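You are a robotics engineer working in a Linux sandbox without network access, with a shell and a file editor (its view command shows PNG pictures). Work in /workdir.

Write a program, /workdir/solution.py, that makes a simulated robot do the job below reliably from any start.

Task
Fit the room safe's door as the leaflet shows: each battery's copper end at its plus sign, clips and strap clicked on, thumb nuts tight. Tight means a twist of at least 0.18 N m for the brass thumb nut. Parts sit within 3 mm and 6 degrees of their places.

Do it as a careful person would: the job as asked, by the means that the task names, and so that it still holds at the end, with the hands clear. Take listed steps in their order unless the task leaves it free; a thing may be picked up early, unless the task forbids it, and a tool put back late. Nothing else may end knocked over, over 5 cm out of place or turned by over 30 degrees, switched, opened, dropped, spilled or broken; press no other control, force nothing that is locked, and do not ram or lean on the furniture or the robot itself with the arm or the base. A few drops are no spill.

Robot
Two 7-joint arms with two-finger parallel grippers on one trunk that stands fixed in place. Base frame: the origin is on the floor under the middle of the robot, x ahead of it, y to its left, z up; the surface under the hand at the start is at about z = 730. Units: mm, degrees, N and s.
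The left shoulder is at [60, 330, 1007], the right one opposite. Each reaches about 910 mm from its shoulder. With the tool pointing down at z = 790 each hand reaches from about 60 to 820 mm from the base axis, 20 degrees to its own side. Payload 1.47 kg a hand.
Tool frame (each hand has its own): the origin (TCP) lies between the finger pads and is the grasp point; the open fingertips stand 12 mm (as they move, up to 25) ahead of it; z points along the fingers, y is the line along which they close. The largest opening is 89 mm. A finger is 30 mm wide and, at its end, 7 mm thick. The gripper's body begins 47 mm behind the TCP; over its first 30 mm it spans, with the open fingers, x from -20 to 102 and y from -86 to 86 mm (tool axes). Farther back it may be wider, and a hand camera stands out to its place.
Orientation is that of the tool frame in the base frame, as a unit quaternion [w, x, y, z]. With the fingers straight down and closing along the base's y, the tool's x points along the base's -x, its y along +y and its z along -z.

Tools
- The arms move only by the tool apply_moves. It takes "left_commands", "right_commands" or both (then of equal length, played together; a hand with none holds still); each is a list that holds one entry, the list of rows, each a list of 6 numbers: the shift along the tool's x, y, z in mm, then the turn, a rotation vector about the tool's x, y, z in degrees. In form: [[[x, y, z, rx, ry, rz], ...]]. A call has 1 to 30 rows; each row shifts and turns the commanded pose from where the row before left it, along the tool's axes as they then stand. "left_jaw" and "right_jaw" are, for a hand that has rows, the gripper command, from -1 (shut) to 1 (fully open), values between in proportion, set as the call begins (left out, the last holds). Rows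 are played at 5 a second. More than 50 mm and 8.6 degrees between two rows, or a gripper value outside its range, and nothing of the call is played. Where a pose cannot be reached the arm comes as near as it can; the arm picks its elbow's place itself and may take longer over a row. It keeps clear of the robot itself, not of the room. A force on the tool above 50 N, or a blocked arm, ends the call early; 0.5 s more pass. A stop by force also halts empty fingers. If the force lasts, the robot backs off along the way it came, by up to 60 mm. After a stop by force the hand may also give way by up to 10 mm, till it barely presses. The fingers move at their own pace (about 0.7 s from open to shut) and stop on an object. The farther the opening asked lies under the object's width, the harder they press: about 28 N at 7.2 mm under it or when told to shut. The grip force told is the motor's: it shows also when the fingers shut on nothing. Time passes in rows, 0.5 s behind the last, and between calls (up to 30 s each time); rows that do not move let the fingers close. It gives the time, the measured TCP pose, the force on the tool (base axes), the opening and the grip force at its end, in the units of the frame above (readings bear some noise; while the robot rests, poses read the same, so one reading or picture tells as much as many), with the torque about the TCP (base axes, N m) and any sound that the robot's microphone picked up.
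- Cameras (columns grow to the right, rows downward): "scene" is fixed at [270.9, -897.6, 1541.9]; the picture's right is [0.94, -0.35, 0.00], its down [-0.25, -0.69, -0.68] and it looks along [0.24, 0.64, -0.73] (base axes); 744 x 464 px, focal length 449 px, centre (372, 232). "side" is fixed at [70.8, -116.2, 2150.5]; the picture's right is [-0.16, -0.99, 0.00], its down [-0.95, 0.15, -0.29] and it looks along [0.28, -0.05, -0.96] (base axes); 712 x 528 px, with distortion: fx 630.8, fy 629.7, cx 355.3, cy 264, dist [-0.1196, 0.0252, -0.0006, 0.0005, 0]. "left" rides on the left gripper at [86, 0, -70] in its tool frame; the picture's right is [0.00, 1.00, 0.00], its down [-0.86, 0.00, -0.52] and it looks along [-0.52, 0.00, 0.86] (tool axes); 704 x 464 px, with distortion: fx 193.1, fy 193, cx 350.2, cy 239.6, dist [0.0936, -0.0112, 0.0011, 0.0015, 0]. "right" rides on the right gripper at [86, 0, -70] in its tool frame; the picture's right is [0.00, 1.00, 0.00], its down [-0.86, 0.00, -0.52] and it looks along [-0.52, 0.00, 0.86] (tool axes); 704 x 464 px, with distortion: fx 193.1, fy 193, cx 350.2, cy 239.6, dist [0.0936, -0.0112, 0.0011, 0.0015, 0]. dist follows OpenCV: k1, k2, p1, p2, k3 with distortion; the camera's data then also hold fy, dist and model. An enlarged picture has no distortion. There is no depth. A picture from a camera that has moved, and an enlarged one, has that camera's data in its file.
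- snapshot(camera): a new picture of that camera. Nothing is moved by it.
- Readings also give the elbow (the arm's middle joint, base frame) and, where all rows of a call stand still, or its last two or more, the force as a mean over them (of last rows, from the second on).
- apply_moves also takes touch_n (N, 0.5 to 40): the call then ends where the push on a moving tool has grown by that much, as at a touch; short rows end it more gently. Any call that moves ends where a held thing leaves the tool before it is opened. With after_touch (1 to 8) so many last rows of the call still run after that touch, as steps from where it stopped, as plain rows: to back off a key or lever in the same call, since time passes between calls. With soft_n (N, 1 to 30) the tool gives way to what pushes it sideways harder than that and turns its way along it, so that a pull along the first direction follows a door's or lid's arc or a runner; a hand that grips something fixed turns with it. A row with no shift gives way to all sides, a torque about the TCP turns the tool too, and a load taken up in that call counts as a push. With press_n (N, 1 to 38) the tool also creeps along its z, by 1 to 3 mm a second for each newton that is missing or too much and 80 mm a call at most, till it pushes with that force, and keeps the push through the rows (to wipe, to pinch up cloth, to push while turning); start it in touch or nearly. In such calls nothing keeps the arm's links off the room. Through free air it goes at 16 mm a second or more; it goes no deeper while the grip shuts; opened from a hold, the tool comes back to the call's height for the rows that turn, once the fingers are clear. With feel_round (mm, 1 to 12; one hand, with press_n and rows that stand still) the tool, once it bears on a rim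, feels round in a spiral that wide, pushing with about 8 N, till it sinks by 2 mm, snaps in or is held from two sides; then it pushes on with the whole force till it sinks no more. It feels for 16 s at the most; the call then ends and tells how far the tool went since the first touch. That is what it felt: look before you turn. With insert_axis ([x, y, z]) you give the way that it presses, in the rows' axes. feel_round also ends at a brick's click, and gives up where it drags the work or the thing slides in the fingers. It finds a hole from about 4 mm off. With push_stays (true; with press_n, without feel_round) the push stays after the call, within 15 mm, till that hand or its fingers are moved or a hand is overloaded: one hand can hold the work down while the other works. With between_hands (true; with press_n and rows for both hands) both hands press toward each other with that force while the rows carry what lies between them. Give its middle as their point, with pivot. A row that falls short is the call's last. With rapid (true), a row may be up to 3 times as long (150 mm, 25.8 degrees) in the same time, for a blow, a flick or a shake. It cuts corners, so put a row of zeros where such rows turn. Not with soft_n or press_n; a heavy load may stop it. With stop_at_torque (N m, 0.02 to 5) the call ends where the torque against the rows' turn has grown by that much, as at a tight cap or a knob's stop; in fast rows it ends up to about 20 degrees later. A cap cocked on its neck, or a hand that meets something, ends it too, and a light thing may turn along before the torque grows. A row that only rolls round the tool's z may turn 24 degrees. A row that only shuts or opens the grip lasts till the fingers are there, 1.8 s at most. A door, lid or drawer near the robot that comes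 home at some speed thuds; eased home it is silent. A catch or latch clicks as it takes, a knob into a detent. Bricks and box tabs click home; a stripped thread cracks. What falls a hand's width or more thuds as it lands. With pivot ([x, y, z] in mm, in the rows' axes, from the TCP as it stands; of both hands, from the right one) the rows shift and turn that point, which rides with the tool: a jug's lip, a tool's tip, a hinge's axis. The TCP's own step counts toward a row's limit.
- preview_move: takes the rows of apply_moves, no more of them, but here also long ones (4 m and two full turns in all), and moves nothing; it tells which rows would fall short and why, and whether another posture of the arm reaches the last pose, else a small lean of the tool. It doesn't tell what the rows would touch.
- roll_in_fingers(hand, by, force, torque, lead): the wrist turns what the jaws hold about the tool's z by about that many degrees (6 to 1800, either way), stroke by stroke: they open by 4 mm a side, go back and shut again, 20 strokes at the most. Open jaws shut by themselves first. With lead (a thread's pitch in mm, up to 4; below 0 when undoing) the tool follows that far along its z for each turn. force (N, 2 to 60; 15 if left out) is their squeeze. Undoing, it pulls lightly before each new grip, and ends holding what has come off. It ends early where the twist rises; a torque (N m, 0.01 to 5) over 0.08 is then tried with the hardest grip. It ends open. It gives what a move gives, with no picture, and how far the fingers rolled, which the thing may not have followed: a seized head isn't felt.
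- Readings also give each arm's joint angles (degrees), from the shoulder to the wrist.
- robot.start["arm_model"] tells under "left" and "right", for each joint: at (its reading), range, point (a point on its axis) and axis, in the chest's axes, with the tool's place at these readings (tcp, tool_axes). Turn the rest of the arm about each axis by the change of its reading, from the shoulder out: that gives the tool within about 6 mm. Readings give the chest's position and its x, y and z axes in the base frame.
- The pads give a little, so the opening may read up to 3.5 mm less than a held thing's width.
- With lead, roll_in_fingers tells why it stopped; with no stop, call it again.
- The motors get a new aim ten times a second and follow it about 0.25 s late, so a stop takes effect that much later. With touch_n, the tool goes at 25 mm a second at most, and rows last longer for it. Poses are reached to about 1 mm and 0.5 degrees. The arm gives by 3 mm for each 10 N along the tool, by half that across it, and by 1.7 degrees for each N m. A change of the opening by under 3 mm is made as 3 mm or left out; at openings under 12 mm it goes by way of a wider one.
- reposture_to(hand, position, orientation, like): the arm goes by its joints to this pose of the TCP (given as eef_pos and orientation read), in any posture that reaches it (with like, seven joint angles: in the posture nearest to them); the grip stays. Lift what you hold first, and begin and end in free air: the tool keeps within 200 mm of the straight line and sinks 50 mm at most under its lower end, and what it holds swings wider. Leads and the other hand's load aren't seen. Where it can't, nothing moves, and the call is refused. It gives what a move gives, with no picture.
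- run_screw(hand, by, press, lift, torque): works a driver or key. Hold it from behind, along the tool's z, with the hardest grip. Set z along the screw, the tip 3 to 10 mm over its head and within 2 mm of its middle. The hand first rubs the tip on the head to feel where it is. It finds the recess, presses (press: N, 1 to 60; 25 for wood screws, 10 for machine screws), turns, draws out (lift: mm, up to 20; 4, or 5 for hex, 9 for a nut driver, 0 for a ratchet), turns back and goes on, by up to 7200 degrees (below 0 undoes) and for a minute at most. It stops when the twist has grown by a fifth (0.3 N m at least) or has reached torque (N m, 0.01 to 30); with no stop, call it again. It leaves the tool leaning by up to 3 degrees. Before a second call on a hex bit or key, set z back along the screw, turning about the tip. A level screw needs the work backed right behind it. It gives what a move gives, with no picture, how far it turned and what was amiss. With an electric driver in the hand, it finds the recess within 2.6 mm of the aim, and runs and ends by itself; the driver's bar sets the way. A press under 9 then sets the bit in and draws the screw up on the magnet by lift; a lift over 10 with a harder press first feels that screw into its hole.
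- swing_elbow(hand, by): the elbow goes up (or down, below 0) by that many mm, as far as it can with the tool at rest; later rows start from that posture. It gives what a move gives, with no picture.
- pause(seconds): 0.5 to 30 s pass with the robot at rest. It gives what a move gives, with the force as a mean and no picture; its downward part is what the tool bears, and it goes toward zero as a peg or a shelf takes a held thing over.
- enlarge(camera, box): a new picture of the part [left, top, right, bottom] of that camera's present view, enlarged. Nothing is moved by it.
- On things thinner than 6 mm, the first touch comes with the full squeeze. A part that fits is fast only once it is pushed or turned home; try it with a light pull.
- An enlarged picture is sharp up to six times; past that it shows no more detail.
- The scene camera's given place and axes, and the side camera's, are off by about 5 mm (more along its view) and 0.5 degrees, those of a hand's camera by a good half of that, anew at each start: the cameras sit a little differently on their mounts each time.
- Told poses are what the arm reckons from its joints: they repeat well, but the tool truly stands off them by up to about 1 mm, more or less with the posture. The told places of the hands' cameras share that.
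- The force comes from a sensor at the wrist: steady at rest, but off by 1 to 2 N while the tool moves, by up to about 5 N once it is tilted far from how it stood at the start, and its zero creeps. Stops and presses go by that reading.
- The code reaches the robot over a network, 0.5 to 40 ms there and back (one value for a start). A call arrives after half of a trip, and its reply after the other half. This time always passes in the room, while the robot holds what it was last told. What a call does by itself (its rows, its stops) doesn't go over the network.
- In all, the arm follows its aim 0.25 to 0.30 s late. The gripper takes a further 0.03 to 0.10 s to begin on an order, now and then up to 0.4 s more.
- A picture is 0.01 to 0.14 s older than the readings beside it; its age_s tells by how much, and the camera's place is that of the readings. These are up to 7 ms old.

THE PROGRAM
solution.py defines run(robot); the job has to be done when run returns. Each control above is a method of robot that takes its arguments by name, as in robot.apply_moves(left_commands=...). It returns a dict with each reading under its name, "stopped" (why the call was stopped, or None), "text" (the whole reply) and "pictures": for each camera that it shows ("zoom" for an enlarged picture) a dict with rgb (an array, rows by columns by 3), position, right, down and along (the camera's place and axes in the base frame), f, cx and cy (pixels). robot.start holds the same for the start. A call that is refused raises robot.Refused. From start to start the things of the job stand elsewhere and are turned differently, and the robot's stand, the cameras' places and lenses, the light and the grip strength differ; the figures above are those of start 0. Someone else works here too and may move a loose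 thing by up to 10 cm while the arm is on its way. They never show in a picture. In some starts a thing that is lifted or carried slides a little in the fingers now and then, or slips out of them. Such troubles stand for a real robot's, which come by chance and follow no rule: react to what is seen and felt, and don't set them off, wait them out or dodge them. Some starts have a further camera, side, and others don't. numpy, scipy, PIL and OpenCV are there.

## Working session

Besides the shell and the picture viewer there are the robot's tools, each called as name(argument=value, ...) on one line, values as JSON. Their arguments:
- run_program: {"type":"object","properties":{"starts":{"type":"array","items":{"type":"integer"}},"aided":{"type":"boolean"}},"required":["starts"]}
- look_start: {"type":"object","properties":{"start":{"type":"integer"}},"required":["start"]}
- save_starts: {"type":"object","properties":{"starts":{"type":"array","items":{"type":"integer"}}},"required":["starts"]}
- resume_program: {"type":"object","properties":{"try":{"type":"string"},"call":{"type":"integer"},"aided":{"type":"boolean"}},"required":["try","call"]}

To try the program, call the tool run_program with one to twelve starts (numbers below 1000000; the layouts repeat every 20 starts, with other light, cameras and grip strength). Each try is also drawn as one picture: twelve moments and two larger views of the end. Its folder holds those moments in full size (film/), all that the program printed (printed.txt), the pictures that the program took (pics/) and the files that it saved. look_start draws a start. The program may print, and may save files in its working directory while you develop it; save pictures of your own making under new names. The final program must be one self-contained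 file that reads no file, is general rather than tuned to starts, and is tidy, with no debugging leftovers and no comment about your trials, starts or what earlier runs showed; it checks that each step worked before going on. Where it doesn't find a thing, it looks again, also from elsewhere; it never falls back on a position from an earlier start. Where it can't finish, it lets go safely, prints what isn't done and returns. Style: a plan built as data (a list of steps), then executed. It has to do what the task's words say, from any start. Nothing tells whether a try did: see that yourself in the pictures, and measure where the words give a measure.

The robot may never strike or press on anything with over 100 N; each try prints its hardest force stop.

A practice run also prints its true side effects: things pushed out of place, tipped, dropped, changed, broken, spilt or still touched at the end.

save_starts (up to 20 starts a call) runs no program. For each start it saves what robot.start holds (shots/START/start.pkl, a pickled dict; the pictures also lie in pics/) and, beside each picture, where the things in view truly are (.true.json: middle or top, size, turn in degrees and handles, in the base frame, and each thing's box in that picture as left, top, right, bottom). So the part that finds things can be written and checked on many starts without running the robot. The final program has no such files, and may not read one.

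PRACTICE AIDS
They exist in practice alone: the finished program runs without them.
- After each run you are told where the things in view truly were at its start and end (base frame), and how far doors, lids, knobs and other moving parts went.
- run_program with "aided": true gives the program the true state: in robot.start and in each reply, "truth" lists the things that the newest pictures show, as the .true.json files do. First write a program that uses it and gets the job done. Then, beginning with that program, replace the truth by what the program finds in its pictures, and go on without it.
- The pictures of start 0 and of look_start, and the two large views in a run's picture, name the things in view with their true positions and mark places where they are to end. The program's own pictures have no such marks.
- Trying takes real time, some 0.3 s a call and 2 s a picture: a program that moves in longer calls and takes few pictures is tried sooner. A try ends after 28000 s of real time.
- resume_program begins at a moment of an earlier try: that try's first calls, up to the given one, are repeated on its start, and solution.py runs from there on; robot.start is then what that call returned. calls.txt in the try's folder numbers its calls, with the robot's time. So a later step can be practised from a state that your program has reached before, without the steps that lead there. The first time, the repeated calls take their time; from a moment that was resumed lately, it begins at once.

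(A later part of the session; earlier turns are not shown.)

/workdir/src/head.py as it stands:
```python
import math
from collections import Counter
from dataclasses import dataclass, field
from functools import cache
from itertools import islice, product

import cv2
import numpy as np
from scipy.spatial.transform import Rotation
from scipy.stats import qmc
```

```bash
cd /workdir && ls && wc -l src/*.py && cat build.py x_dev.py t7.py
```

```text
build.py
dev.py
dimfit.py
doorfit.py
lib0.py
lib1.py
mont.py
partfit.py
pics
runs
shots
solution.py
src
start0
t.py
t2.py
t3.py
t4.py
t5.py
t6.py
t7.py
tmp
truth.py
x_collect.py
x_dev.py
  133 src/a_geometry.py
  178 src/b_shapes.py
  220 src/c_models.py
  336 src/d_vision.py
  132 src/e_arm.py
   96 src/f_bench.py
  133 src/g_holds.py
  259 src/h_work.py
   11 src/head.py
 1498 total
# build.py extra.py -> solution.py = src/* + extra
import glob,sys
s=open('/workdir/src/head.py').read()+''.join(open(f).read() for f in sorted(glob.glob('/workdir/src/[a-z]_*.py')))
for f in sys.argv[1:]: s+='\n\n'+open(f).read()
open('/workdir/solution.py','w').write(s)
import pickle, traceback, time
LOG=[]; NPIC=[0]
def note(*w): print(*w)
def record(tag,picture,kind,frame):
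    LOG.append(dict(tag=tag,n=picture.n,kind=kind.name,frame=frame.copy(),camera=picture.camera,width=picture.w))
    pickle.dump(LOG,open('log.pkl','wb'))
_look=Arm.look
def look(self,box=Arm.CLEAR_VIEW):
    data=self.robot.enlarge(camera=self.name, box=[int(side) for side in box])["pictures"]["zoom"]
    p=Picture(data, self.mount, [fingers(round(self.read("width")))]); NPIC[0]+=1; p.n=NPIC[0]; p.w=self.read('width')
    d={k:v for k,v in data.items() if k!='rgb'}; d.update(mount=self.mount,width=p.w,hand=self.name,jpg=cv2.imencode('.png',data['rgb'])[1]); pickle.dump(d,open(f'p{p.n}.pkl','wb'))
    return p
Arm.look=look
def run(robot):
    np.set_printoptions(precision=2,suppress=True,linewidth=200)
    f=Fitter(robot,PLAN); f.survey(); f.read_plus_signs()
    for i,s in enumerate(PLAN):
        print('STEP',i,s.kind.name,f.arm.reading['time'],NPIC[0])
        try: f.carry_out(s)
        except Exception as e:
            traceback.print_exc(); print('FAILED',repr(e)); break
    print('\n'*1500)
from dev import *
import time
KN={k.name:k for k in (DOOR,LEAFLET,RACK,BAR,CLIP,YOKE,BARREL,MOTOR,SMALL_GEAR,LARGE_GEAR,BOARD,BATTERY,STRAP,BRIDGE,NUT)}
class R: pass
def make(i,things):
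    r=R(); r.start=ld(f'shots/{i}/start.pkl'); f=Fitter(r,PLAN); B=f.bench
    for n,F in things:
        t=Thing(KN[n],F)
        if n=='door': B.door=t
        elif n=='leaflet': B.leaflet=t
        else:
            if n=='battery rack': B.rack=t
            else: B.loose.append(t)
            B.ground=cv2.convexHull(np.vstack([B.ground,footprint(t)]))
    f.plus={33:0,11:180,-11:0,-33:180}; return f
if __name__=='__main__':
  for i,things in ld('tmp/benches.pkl').items():
    f=make(i,things); B=f.bench; arm=f.arm; out=[]; t0=time.time()
    for a in f.arms.values(): a.aim=a.berth
    def goto(a,T):
        try: w=f.planner.route(a,T); a.aim=T; return '' if len(w)<=3 else '~'
        except Trouble: a.aim=T; return '!ROUTE'
    for s in PLAN:
        seat=f.seat_of(s); part=min((p for p in B.loose if p.kind is s.kind),key=lambda p:apart(p.frame,seat)); txt=s.kind.name.split()[-1]
        c=f.planner.direct(arm,part,raised(seat,s.drop))
        if not c:
            r=f.planner.ferry(f.arms.values(),arm,part,raised(seat,s.drop))
            if not r: out.append(txt+':NOFERRY'); B.loose.remove(part); continue
            txt+='[%s%.0f]'%(r[0].name[0],r[1].cost)+goto(r[0],part.frame@r[1].tool); part.frame=r[2]; txt+=goto(r[0],part.frame@r[1].tool); c=f.planner.direct(arm,part,raised(seat,s.drop))
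        txt+=':%.0f/%d'%(c[0].cost,f.planner.play_to_take(arm,part,c[0]))+goto(arm,part.frame@c[0].tool); arm.load=part; arm.held=inverse(c[0].tool); txt+=goto(arm,c[1]@c[0].tool); arm.load=None
        out.append(txt); B.loose.remove(part); part.frame=raised(c[1],-s.drop); B.fitted.append(part)
    print(i,'%.0fs'%(time.time()-t0),' '.join(out),flush=True)
```

```bash
cd /workdir && cat src/head.py src/a_geometry.py src/b_shapes.py src/c_models.py
```

```text
import math
from collections import Counter
from dataclasses import dataclass, field
from functools import cache
from itertools import islice, product

import cv2
import numpy as np
from scipy.spatial.transform import Rotation
from scipy.stats import qmc

# ---------------------------------------------------------------- geometry
# Poses are 4x4 matrices in the base frame. Lengths are mm, angles degrees.

TABLE = 730.0
UP = np.array([0.0, 0.0, 1.0])


def turn(vector):
    """Rotation matrix of a rotation vector."""
    return cv2.Rodrigues(np.radians(np.asarray(vector, float)))[0]


def turn_of(matrix):
    """Rotation vector of a rotation matrix."""
    return Rotation.from_matrix(matrix[:3, :3]).as_rotvec(degrees=True)


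def pose(position=(0, 0, 0), rotation=(0, 0, 0)):
    result = np.eye(4)
    result[:3, :3] = turn(rotation)
    result[:3, 3] = position
    return result


def flat(x, y, z, yaw=0.0):
    return pose((x, y, z), (0, 0, yaw))


def inverse(frame):
    result = np.eye(4)
    result[:3, :3] = frame[:3, :3].T
    result[:3, 3] = -frame[:3, :3].T @ frame[:3, 3]
    return result


def carry(frame, points):
    return np.asarray(points, float) @ frame[:3, :3].T + frame[:3, 3]


def shifted(frame, offset):
    result = frame.copy()
    result[:3, 3] += offset
    return result


def unit(vectors):
    return vectors / np.maximum(np.linalg.norm(vectors, axis=-1, keepdims=True), 1e-9)


def wrap(angle, period=360.0):
    return (angle + period / 2) % period - period / 2


def heading(vector):
    return math.degrees(math.atan2(vector[1], vector[0]))


def bearing(angle):
    return np.array([math.cos(math.radians(angle)), math.sin(math.radians(angle)), 0.0])


def apart(first, second):
    """Level distance between two poses."""
    return float(np.linalg.norm(first[:2, 3] - second[:2, 3]))


FINGERS_DOWN = pose(rotation=(180, 0, 0))


def hand_pose(position, yaw, lean=(0, 0, 0)):
    """Fingers down with the camera side toward yaw, then leant by a level rotation vector."""
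    return pose(position, lean) @ flat(0, 0, 0, yaw) @ FINGERS_DOWN


def lean_toward(direction, angle):
    """The lean that swings the fingertips toward a compass direction."""
    return bearing(direction - 90) * angle


def yaw_and_lean(tool):
    """The inverse of hand_pose."""
    axis = np.cross(-UP, tool[:3, 2])
    lean = unit(axis) * math.degrees(math.atan2(np.linalg.norm(axis), -tool[2, 2]))
    return heading(turn(-lean) @ tool[:3, 0]), lean


class Chain:
    """An arm's kinematics, from the model that the robot gives."""

    def __init__(self, model, chest):
        self.zero = np.array(model["at"])
        self.limits = np.array(model["range"])
        self.points = carry(chest, model["point"])
        self.axes = unit(np.array(model["axis"]) @ chest[:3, :3].T)
        self.tool = pose(model["tcp"])
        self.tool[:3, :3] = Rotation.from_matrix(np.array(model["tool_axes"]).T).as_matrix()
        self.tool = chest @ self.tool
        self.shoulder = self.points[0]
        self.sense = np.sign(self.axes[0, 2])

    def forward(self, joints):
        """The tool's pose, and each joint's point and axis."""
        rotation, offset = np.eye(3), np.zeros(3)
        points, axes = np.empty((7, 3)), np.empty((7, 3))
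        for i, angle in enumerate(joints - self.zero):
            points[i], axes[i] = rotation @ self.points[i] + offset, rotation @ self.axes[i]
            step = turn(axes[i] * angle)
            rotation, offset = step @ rotation, step @ (offset - points[i]) + points[i]
        frame = np.eye(4)
        frame[:3, :3], frame[:3, 3] = rotation, offset
        return frame @ self.tool, points, axes

    def azimuth(self, tool):
        return heading(tool[:3, 3] - self.shoulder)

    def solve(self, tool, swivel=0.0):
        """Elbow-up joint angles that reach a pose with room to spare, or None."""
        joints = np.array([self.sense * self.azimuth(tool), 15.0, swivel, 100.0, 0.0, 65.0, 0.0])
        frame, _, axes = self.forward(joints)
        joints[6] = wrap(yaw_and_lean(tool)[0] - yaw_and_lean(frame)[0]) * np.sign(axes[6, 2])
        free = [0, 1, 3, 4, 5, 6]
        for _ in range(25):
            frame, points, axes = self.forward(joints)
            error = np.r_[tool[:3, 3] - frame[:3, 3],
                          np.radians(turn_of(tool[:3, :3] @ frame[:3, :3].T)) * 200]
            if np.abs(error).max() < 0.5:
                joints[6] = wrap(joints[6])
                inside = (joints > self.limits[:, 0] + 7) & (joints < self.limits[:, 1] - 7)
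                return joints if inside.all() and joints[3] > 42 else None
            jacobian = np.c_[np.cross(axes, frame[:3, 3] - points), axes * 200][free].T
            step = np.linalg.solve(jacobian.T @ jacobian + 25 * np.eye(6), jacobian.T @ error)
            joints[free] += np.degrees(step) * min(1.0, 0.5 / np.abs(step).max())
        return None


# ---------------------------------------------------------------- shapes

FAR = 25.0


def rectangle(centre, size):
    return np.array(centre) + np.array([(-1, -1), (1, -1), (1, 1), (-1, 1)]) * np.array(size) / 2


class Shape:
    """A rigid thing as a union of convex solids, with sample points along its edges.

    An edge sample holds: the core point of the rounded edge, its tangent, the normals of the
    two faces that meet there, the rounding radius and a weight.
    """

    def __init__(self, step):
        self.step = step
        self.solids = []
        self.edges = np.zeros((0, 14))
        self.paints = []
        self.hull = np.zeros((0, 3))

    def _edge(self, points, tangent, first, second, radius, weight=1.0):
        columns = [np.broadcast_to(c, points.shape) for c in (points, tangent, first, second)]
        rest = np.broadcast_to([radius, weight], (len(points), 2))
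        self.edges = np.vstack([self.edges, np.hstack(columns + [rest])])

    def _along(self, start, end):
        count = max(1, round(np.linalg.norm(end - start) / self.step))
        return start + np.outer((np.arange(count) + 0.5) / count, end - start)

    def _round(self, radius, least=12):
        count = max(least, round(2 * math.pi * radius / self.step))
        angles = np.arange(count) * 2 * math.pi / count
        return np.c_[np.cos(angles), np.sin(angles), 0 * angles]

    def _solid(self, corners, low, high, frame):
        """Add a convex prism; returns the outward normals of its sides."""
        normals = unit(np.cross(np.roll(corners, -1, 0) - corners, UP))
        faces = np.vstack([normals, UP, -UP]) @ frame[:3, :3].T
        offsets = np.r_[(normals * corners).sum(1), high, -low] + faces @ frame[:3, 3]
        self.solids.append(np.c_[faces, offsets])
        gap = max(self.step, 4)
        levels = np.linspace(low, high, 2 + int((high - low) / gap))
        rim = np.vstack([np.linspace(a, b, 2 + int(np.linalg.norm(b - a) / gap))[1:]
                         for a, b in zip(corners, np.roll(corners, -1, 0))])
        self.hull = np.vstack([self.hull] + [carry(frame, rim + UP * z) for z in levels])
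        return normals

    def prism(self, corners, low, high, bevel=0.0, frame=np.eye(4), weight=1.0, foot=True):
        """An upright convex prism; its corners run counter-clockwise."""
        corners = np.c_[np.array(corners, float), np.zeros(len(corners))]
        normals = self._solid(corners, low, high, frame)
        before = np.roll(normals, 1, 0)
        core = corners - bevel * (normals + before) / (1 + (normals * before).sum(1))[:, None]
        bottom, top = UP * (low + bevel), UP * (high - bevel)
        rotation = frame[:3, :3]
        for here, there, normal, last in zip(core, np.roll(core, -1, 0), normals, before):
            runs = [(here + top, there + top, UP), (here + bottom, here + top, last)]
            if foot:
                runs.append((here + bottom, there + bottom, -UP))
            for start, end, other in runs if weight else ():
                if np.linalg.norm(end - start) > 0.6 * self.step:
                    self._edge(carry(frame, self._along(start, end)), rotation @ unit(end - start),
                               rotation @ normal, rotation @ other, bevel, weight)
        return self

    def box(self, centre, size, low, high, **style):
        return self.prism(rectangle(centre, size), low, high, **style)

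    def rod(self, centre, radius, low, high, bevel=0.0, frame=np.eye(4), weight=1.0, foot=True):
        """An upright cylinder."""
        centre, rotation = np.array([*centre, 0.0]), frame[:3, :3]
        facets = np.array([bearing(angle) for angle in range(0, 360, 30)])
        self._solid(centre + facets * radius, low, high, frame)
        if not weight:
            return self
        out = self._round(radius)
        for level, face in [(high - bevel, UP), (low + bevel, -UP)][:1 + foot]:
            self._edge(carry(frame, centre + out * (radius - bevel) + UP * level),
                       np.cross(UP, out) @ rotation.T, out @ rotation.T, rotation @ face,
                       bevel, weight)
        axis = carry(frame, self._along(centre + UP * (low + bevel), centre + UP * (high - bevel)))
        for sense in (1, -1):
            self._edge(axis, sense * rotation[:, 2], 0, 0, radius, weight)
        return self

    def circle(self, centre, radius, level, weight=1.0):
        """A hole's rim or a painted circle on a top face."""
        out = self._round(radius, 20)
        self._edge(np.array([*centre, level]) + out * radius, np.cross(UP, out), UP, UP, 0, weight)
        return self

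    def line(self, start, end, normal=UP, weight=1.0):
        start, end = np.array(start, float), np.array(end, float)
        self._edge(self._along(start, end), unit(end - start), normal, normal, 0, weight)
        return self

    def outline(self, corners, level, weight=1.0, frame=np.eye(4)):
        """A closed line on a top face."""
        corners = carry(frame, np.c_[np.array(corners, float), np.full(len(corners), level)])
        for start, end in zip(corners, np.roll(corners, -1, 0)):
            self.line(start, end, frame[:3, 2], weight)
        return self

    def band(self, radius, level, frame):
        """A painted line round a cylinder."""
        out = self._round(radius)
        normal = out @ frame[:3, :3].T
        self._edge(carry(frame, out * radius + UP * level), np.cross(UP, out) @ frame[:3, :3].T,
                   normal, normal, 0)
        return self

    def paint(self, name, xs, ys, level):
        """Spots that show a known colour."""
        self.paints.append((name, np.array([(x, y, level) for x in xs for y in ys], float)))
        return self

    def contour(self, eye):
        """The edge samples that face an eye, all in the shape's frame: point, tangent, weight."""
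        core, tangent, first, second = (self.edges[:, i:i + 3] for i in (0, 3, 6, 9))
        view = unit(eye - core)
        sees = np.c_[(first * view).sum(1), (second * view).sum(1)]
        middle, side = first + second, unit(np.cross(tangent, view))
        curved = ~middle.any(1)
        crease = sees.min(1) > 0.05
        side[(side * middle).sum(1) < 0] *= -1
        points = core + np.where(crease[:, None], unit(middle), side) * self.edges[:, 12:13]
        weight = self.edges[:, 13] * np.where(crease, np.clip(1.3 - self.edges[:, 12], 0, 1), 1)
        keep = (curved | (sees.max(1) > 0.15)) & (weight > 0)
        return points[keep], tangent[keep], weight[keep]

    def top_view(self, rest, count):
        """So many of the level edge samples that show from above in a resting pose."""
        eye = carry(inverse(rest), UP * 1e5)
        points, tangent, weight = self.contour(eye)
        keep = ~self.hides(points + unit(eye) * 1.5, eye, -0.1)
        keep &= np.abs(tangent @ rest[2, :3]) < 0.9
        total = np.cumsum(weight * keep)
        chosen = np.searchsorted(total, (np.arange(count) + 0.5) / count * total[-1])
        return carry(rest, points[chosen]), tangent[chosen] @ rest[:3, :3].T

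    def hides(self, points, eye, margin):
        """Which points lie in or behind the solids, grown by margin; all in the shape's frame."""
        hidden = np.zeros(len(points), bool)
        for planes in self.solids:
            outside = points @ planes[:, :3].T - planes[:, 3] - margin
            at_eye = planes[:, :3] @ eye - planes[:, 3] - margin
            with np.errstate(divide="ignore", invalid="ignore"):
                crossing = outside / (outside - at_eye)
            enter = np.where(outside > 0, crossing, 0).max(1)
            leave = np.where(at_eye > 0, crossing, 1).min(1)
            hidden |= (enter < leave) & ~((outside > 0) & (at_eye > 0)).any(1)
        return hidden

    def distance(self, points):
        """How near the nearest of some points, in the shape's frame, comes (a lower bound)."""
        low, high = self.hull.min(0) - FAR, self.hull.max(0) + FAR
        points = points[((points > low) & (points < high)).all(1)]
        if not len(points):
            return FAR
        return min(FAR, *((points @ p[:, :3].T - p[:, 3]).max(1).min() for p in self.solids))


def clearance(movers, obstacles):
    """The least gap between two lists of (shape, frame), up to FAR."""
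    least = FAR
    for shape, frame in movers:
        for other, other_frame in obstacles:
            between = inverse(other_frame) @ frame
            gap = other.distance(carry(between, shape.hull))
            if gap < FAR:
                gap = min(gap, shape.distance(carry(inverse(between), other.hull)))
            least = min(least, gap)
    return least


# ---------------------------------------------------------------- the things
# Each stands on z = 0 of its own frame. The door's x runs toward the bolts and its y toward the
# key barrel, as in the leaflet's view from above.

ALONG_X = pose(rotation=(0, 90, 0))
ALONG_Y = pose(rotation=(90, 0, 0))


@dataclass(frozen=True)
class Grip:
    """Where the fingers can hold a part, in its frame."""
    width: float
    across: float  # The heading of the line on which they close; None for any.
    tips: tuple  # Heights for the fingertips, the best first.
    at: tuple = (0, 0)


@dataclass(eq=False)
class Kind:
    """A sort of thing. It looks the same again after a turn by its period (0 if it is round)."""
    name: str
    shape: Shape
    period: float = 360
    grips: tuple = ()
    rough: Shape = None

    def __post_init__(self):
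        self.rough = self.rough or self.shape


def door_shape():
    shape = Shape(3).box((0, 0), (300, 190), 0, 5, weight=0)
    shape.line((150, -91, 5), (150, 91, 5))
    shape.box((-148.4, 0), (3, 190), 0, 14.8, bevel=0.3, weight=0.5)
    shape.outline(rectangle((-107.9, -72), (62.3, 20.3)), 5.2)
    for side in (1, -1):
        shape.box((0, side * 93.5), (299.6, 3), 0, 14.8, bevel=0.3, weight=0.5)
        shape.rod((0, 0), 5.9, -17, 17, frame=pose((-155, side * 58, 7)) @ ALONG_Y, weight=0.5)
        # A locking bar's guide: bed, stop, rails and the cheeks that take the clip.
        shape.box((102, side * 48), (96, 27), 5, 8.8, bevel=0.3, foot=False)
        shape.box((56.2, side * 48), (4.2, 18), 8.8, 16.7, bevel=0.3, foot=False)
        for edge in (1, -1):
            shape.box((71.7, side * 48 + edge * 11.2), (25, 2.8), 8.8, 13.7, bevel=0.3, foot=False)
            shape.box((123, side * 48 + edge * 11.5), (15.6, 3.7), 8.8, 27.3, bevel=0.3, foot=False)
        # A post of the bridge, with its stud.
        shape.prism([(20, side * 72) + bearing(a)[:2] * 7.1 for a in range(30, 360, 60)], 5, 27)
        shape.rod((20, side * 72), 2.96, 27, 40.5, bevel=0.7, foot=False)
        # Two of the circuit board's four feet.
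        shape.rod((-34 + side * 22, -50 + side * 15), 4.4, 5, 11)
        shape.rod((-34 + side * 22, -50 + side * 15), 1.9, 11, 18, bevel=0.7, foot=False)
        shape.rod((-34 + side * 22, -50 - side * 15), 2.9, 5, 11)
        # The battery holder's walls and the tab that takes the strap.
        shape.box((-110 + side * 27.5, 0), (3, 88), 5, 16.7, bevel=0.3, weight=0.5)
        shape.box((-110, side * 42.4), (52, 3.2), 5, 13.6, bevel=0.3, weight=0.5)
        shape.box((-110, side * 42.5), (17.8, 2.9), 13.6, 22.3, bevel=0.3, weight=0.5, foot=False)
    for y in (-22, 0, 22):
        shape.box((-110, y), (52, 5.7), 7.4, 13, bevel=0.3, weight=0.5, foot=False)
    for y in (-33, -11, 11, 33):
        for size in ((44.5, 8.6), (43.3, 7.4)):
            shape.outline(rectangle((-110, y), size), 7.4, 0.3)
    for y in (4, -33):
        shape.rod((20, y), 7, 5, 7, foot=False).rod((20, y), 2.9, 7, 24.8, bevel=0.7, foot=False)
    shape.rod((-50, 70), 14, 5, 13.8, bevel=0.3).circle((-50, 70), 11, 13.8)
    shape.box((-30, 34), (44, 31), 5, 9.8, bevel=0.3).outline(rectangle((-30, 34), (37.4, 25.4)), 9.8)
    return shape.paint("slate", (70, 100, 130), (-15, 0, 15), 5).paint("brass", (100, 142), (-48, 48), 9)


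def leaflet_shape():
    shape = Shape(10).prism([(-2, 0), (215, 0), (150, 266)], -210, 210, frame=ALONG_Y, weight=0)
    face = pose((-4, 0, 4), (0, -60, 0))
    shape.outline(rectangle((150, 0), (300, 420)), 0, frame=face)
    shape.outline(rectangle((45, -120), (68, 108)), 0, frame=face)
    shape.outline([(87, 84), (33, 101), (11, -3), (66, -20)], 0, frame=face)
    shape.outline(rectangle((139, 0), (262, 400)), 0, 0.5, face)
    shape.outline(rectangle((139, 0), (88, 400)), 0, 0.5, face)
    return shape


def rack_shape():
    shape = Shape(3).box((0, 0), (129, 62), 0, 6)
    for slot in (-48.75, -16.25, 16.25, 48.75):
        for side in (1, -1):
            shape.box((slot + side * 9, 0), (2.5, 50), 6, 9.5, weight=0.3, foot=False)
    return shape.paint("wood", (-32.5, 0, 32.5), (-20, 0, 20), 6)


def bar_shape():
    shape = Shape(1.5).box((-41.7, 0), (24.6, 18), 0, 17.8, bevel=0.5)
    shape.rod((-41.8, 0), 2.85, 17.8, 30.5, bevel=0.7, foot=False)
    shape.rod((0, 0), 8.3, -29.4, 54.4, bevel=1, frame=pose((0, 0, 8.3)) @ ALONG_X, foot=False)
    return shape.paint("steel", range(-20, 50, 10), (-3, 3), 16)


def staple_shape(width, length, height, paint):
    """A clip or the strap: a back with a leg at each end."""
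    shape = Shape(1.2).box((0, 0), (width, length), height - 3, height, bevel=0.8, foot=False)
    for side in (1, -1):
        shape.box((0, side * (length / 2 - 1.5)), (width, 3), 0, height - 2.2, bevel=0.8)
    return shape.paint(paint, (-4, 0, 4), np.linspace(-0.35, 0.35, 4) * length, height)


def link_shape(size, thickness, rib, hole, paint):
    """The yoke or the bridge: a strip with a rib on it and a hole near each end."""
    shape = Shape(1.5).box((0, 0), size, 0, thickness, bevel=0.3)
    shape.box((0, 0), rib, thickness, 17.4, bevel=0.8, foot=False)
    shape.circle((0, hole), 3.95, thickness).circle((0, -hole), 3.95, thickness)
    return shape.paint(paint, (-3, 3), (-12, -4, 4, 12), 17.4)


def gear_kind(name, teeth, root, tip, paint):
    """A gear. From afar its teeth blur into a round edge."""
    outline = [bearing((tooth + share) * 360 / teeth)[:2] * radius for tooth in range(teeth)
               for radius, share in ((root, -0.3), (tip, -0.13), (tip, 0.13), (root, 0.3))]
    toothed = Shape(1).rod((0, 0), (root + tip) / 2, 0, 9.8, weight=0).outline(outline, 9.8)
    blurred = Shape(1).rod((0, 0), (root + tip) / 2, 0, 9.8)
    for shape in (toothed, blurred):
        shape.rod((0, 0), 6.65, 9.8, 16.9, bevel=0.3, foot=False).circle((0, 0), 3.27, 16.9)
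    spots = (-root / 2 - 1, root / 2 + 1)
    grips = Grip(13.3, None, (11.2,)), Grip(2 * tip - 0.4, None, (3, 5))
    return Kind(name, toothed.paint(paint, spots, spots, 9.8), 360 / teeth, grips, blurred)


def barrel_shape():
    shape = Shape(1).rod((0, 0), 10, 0, 20.5, bevel=0.5).rod((0, 0), 10.9, 20.5, 25.4, bevel=0.8)
    shape.circle((0, 0), 5.95, 25.4).circle((0, 0), 3.7, 25.4)
    return shape.paint("brass", (-6, 6), (-6, 6), 25.4)


def nut_shape():
    shape = Shape(1).rod((0, 0), 6, 0, 3.4, weight=0).rod((0, 0), 12.6, 3.4, 13.6, bevel=0.3)
    return shape.circle((0, 0), 3.2, 13.6).paint("brass", (-6, 6), (-6, 6), 13.6)


def motor_shape():
    shaft = pose((0, 0, 10)) @ ALONG_X
    shape = Shape(1.2).box((-21.2, 0), (35.6, 24), 0, 20, bevel=3).line((-35.3, -8, 20), (-35.3, 8, 20))
    shape.rod((0, 0), 1.15, -3.4, 14, frame=shaft, foot=False)
    shape.rod((0, 0), 3.85, 14, 38.5, frame=shaft, weight=0.5)
    return shape.paint("steel", (-28, -20, -12), (-5, 5), 20).paint("copper", (20, 26, 32), (0,), 13)


def board_shape():
    shape = Shape(1.2).box((0, 0), (58, 44), 0, 1.5).box((0, 0), (20, 15.4), 1.5, 18, bevel=0.6)
    shape.rod((-19, 12), 5.9, 1.5, 8.9, bevel=0.5).box((19.4, -10.4), (11, 11), 1.5, 3.2)
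    shape.circle((22, 15), 2.75, 1.5).circle((-22, -15), 2.75, 1.5)
    shape.paint("blue", (-5, 5), (-3, 3), 18).paint("green", (-25, 25), (0,), 1.5)
    return shape.paint("black", (-20, -18), (12,), 9)


def battery_shape():
    axis = pose((0, 0, 7)) @ ALONG_X
    shape = Shape(1).rod((0, 0), 7, -25, 23.3, bevel=0.4, frame=axis).band(7, 8.5, axis)
    shape.rod((0, 0), 2.8, 23.3, 24.8, bevel=0.3, frame=axis, weight=0.5, foot=False)
    shape.paint("teal", (-19, -13, -7, -1), (-2.5, 2.5), 11)
    return shape.paint("copper", (13, 16, 19), (-2.5, 2.5), 11)


DOOR = Kind("door", door_shape())
LEAFLET = Kind("leaflet", leaflet_shape())
RACK = Kind("battery rack", rack_shape(), 180)
BAR = Kind("locking bar", bar_shape(), 360, (
    Grip(18, 90, (7,), (-36, 0)), Grip(18, 90, (9,), (-45, 0)),
    *(Grip(16.6, 90, (3,), (x, 0)) for x in (-10, 10, 30))))
CLIP = Kind("clip", staple_shape(15.9, 33.6, 15, "red"), 180, (
    Grip(33.6, 90, (4, 8)), Grip(15.9, 0, (4, 8))))
YOKE = Kind("yoke", link_shape((22, 120), 3.3, (12.3, 40), 48, "brass"), 180, (
    Grip(12.3, 0, (6, 10)), Grip(40, 90, (6, 10)), *(Grip(12.3, 0, (6,), (0, y)) for y in (-18, 18))))
BARREL = Kind("key barrel", barrel_shape(), 0, (Grip(21.8, None, (12, 16)),))
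MOTOR = Kind("motor", motor_shape(), 360, (
    Grip(24, 90, (7, 10), (-18, 0)), *(Grip(24, 90, (7,), (x, 0)) for x in (-30, -8))))
SMALL_GEAR = gear_kind("small gear", 15, 11.45, 14.0, "blue")
LARGE_GEAR = gear_kind("large gear", 28, 22.25, 24.85, "ivory")
BOARD = Kind("circuit board", board_shape(), 360, (Grip(15.4, 90, (10.5,)), Grip(20, 0, (10.5,))))
BATTERY = Kind("battery", battery_shape(), 360, (
    Grip(49.8, 0, (6,)), *(Grip(14, 90, (2.5, 5), (x, 0)) for x in (0, -14, 14, -24, 23))))
STRAP = Kind("strap", staple_shape(18, 94.4, 14.3, "white"), 180, (
    Grip(18, 0, (9,)), *(Grip(18, 0, (6,), (0, y)) for y in (-20, 20, -38, 38))))
BRIDGE = Kind("gear bridge", link_shape((23.6, 168), 3.8, (11.8, 56), 72, "steel"), 180, (
    Grip(11.8, 0, (6.5, 10)), Grip(56, 90, (6.5, 10)),
    *(Grip(11.8, 0, (6.5,), (0, y)) for y in (-22, 22))))
NUT = Kind("thumb nut", nut_shape(), 0, (Grip(25.2, None, (3.5, 6)),))


# ---------------------------------------------------------------- the hand

CAMERA_IN_TOOL = pose((86.2, 0, -69.45), (0, -31.12, 0)) @ flat(0, 0, 0, 90)
HAND_BODY = (Shape(12).box((0, 0), (44, 172), -110, -47, weight=0)
             .box((82, 0), (44, 44), -110, -52, weight=0)
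             .box((21, 0), (166, 96), -160, -75, weight=0).rod((0, 0), 52, -300, -160, weight=0))


def fingertip(width):
    """How far the fingertips stand ahead of the TCP at an opening."""
    return math.sqrt(55.25 ** 2 - (width / 2 - 8.9) ** 2) - 29.95


@cache
def fingers(width, play=0.0):
    """The room that the fingers take at an opening and at up to play mm more."""
    shape, tip = Shape(4), fingertip(width)
    for side in (1, -1):
        for breadth, thickness, low, high in ((30, 7.2, tip - 40, tip), (16, 14.1, tip - 40, tip - 10.5),
                                              (36, 38, -50, tip - 36)):
            depth = thickness + play / 2
            shape.box((0, side * (width + depth) / 2), (breadth, depth), low, high, weight=0)
    return shape


def finger_outline(width):
    """The lines along which the hand's camera sees the fingers against the background."""
    shape, tip = Shape(0.8), fingertip(width)
    lines = [((15, 2.8, -1.46), (15, 5.8, -1.46)), ((15, 7.08, -3), (15, 7.08, -10)),
             ((6.95, 10.7, -10.58), (6.95, 13.3, -10.58)), ((6.95, 14.05, -12), (6.95, 14.05, -30)),
             ((-9, 0.08, -0.43), (9, 0.08, -0.43)), ((-15.44, 0.08, -6), (-15.44, 0.08, -26))]
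    for ends in lines:
        for side in (1, -1):
            shape.line(*((x, side * (width / 2 + y), tip + z) for x, y, z in ends), -UP)
    return shape
```

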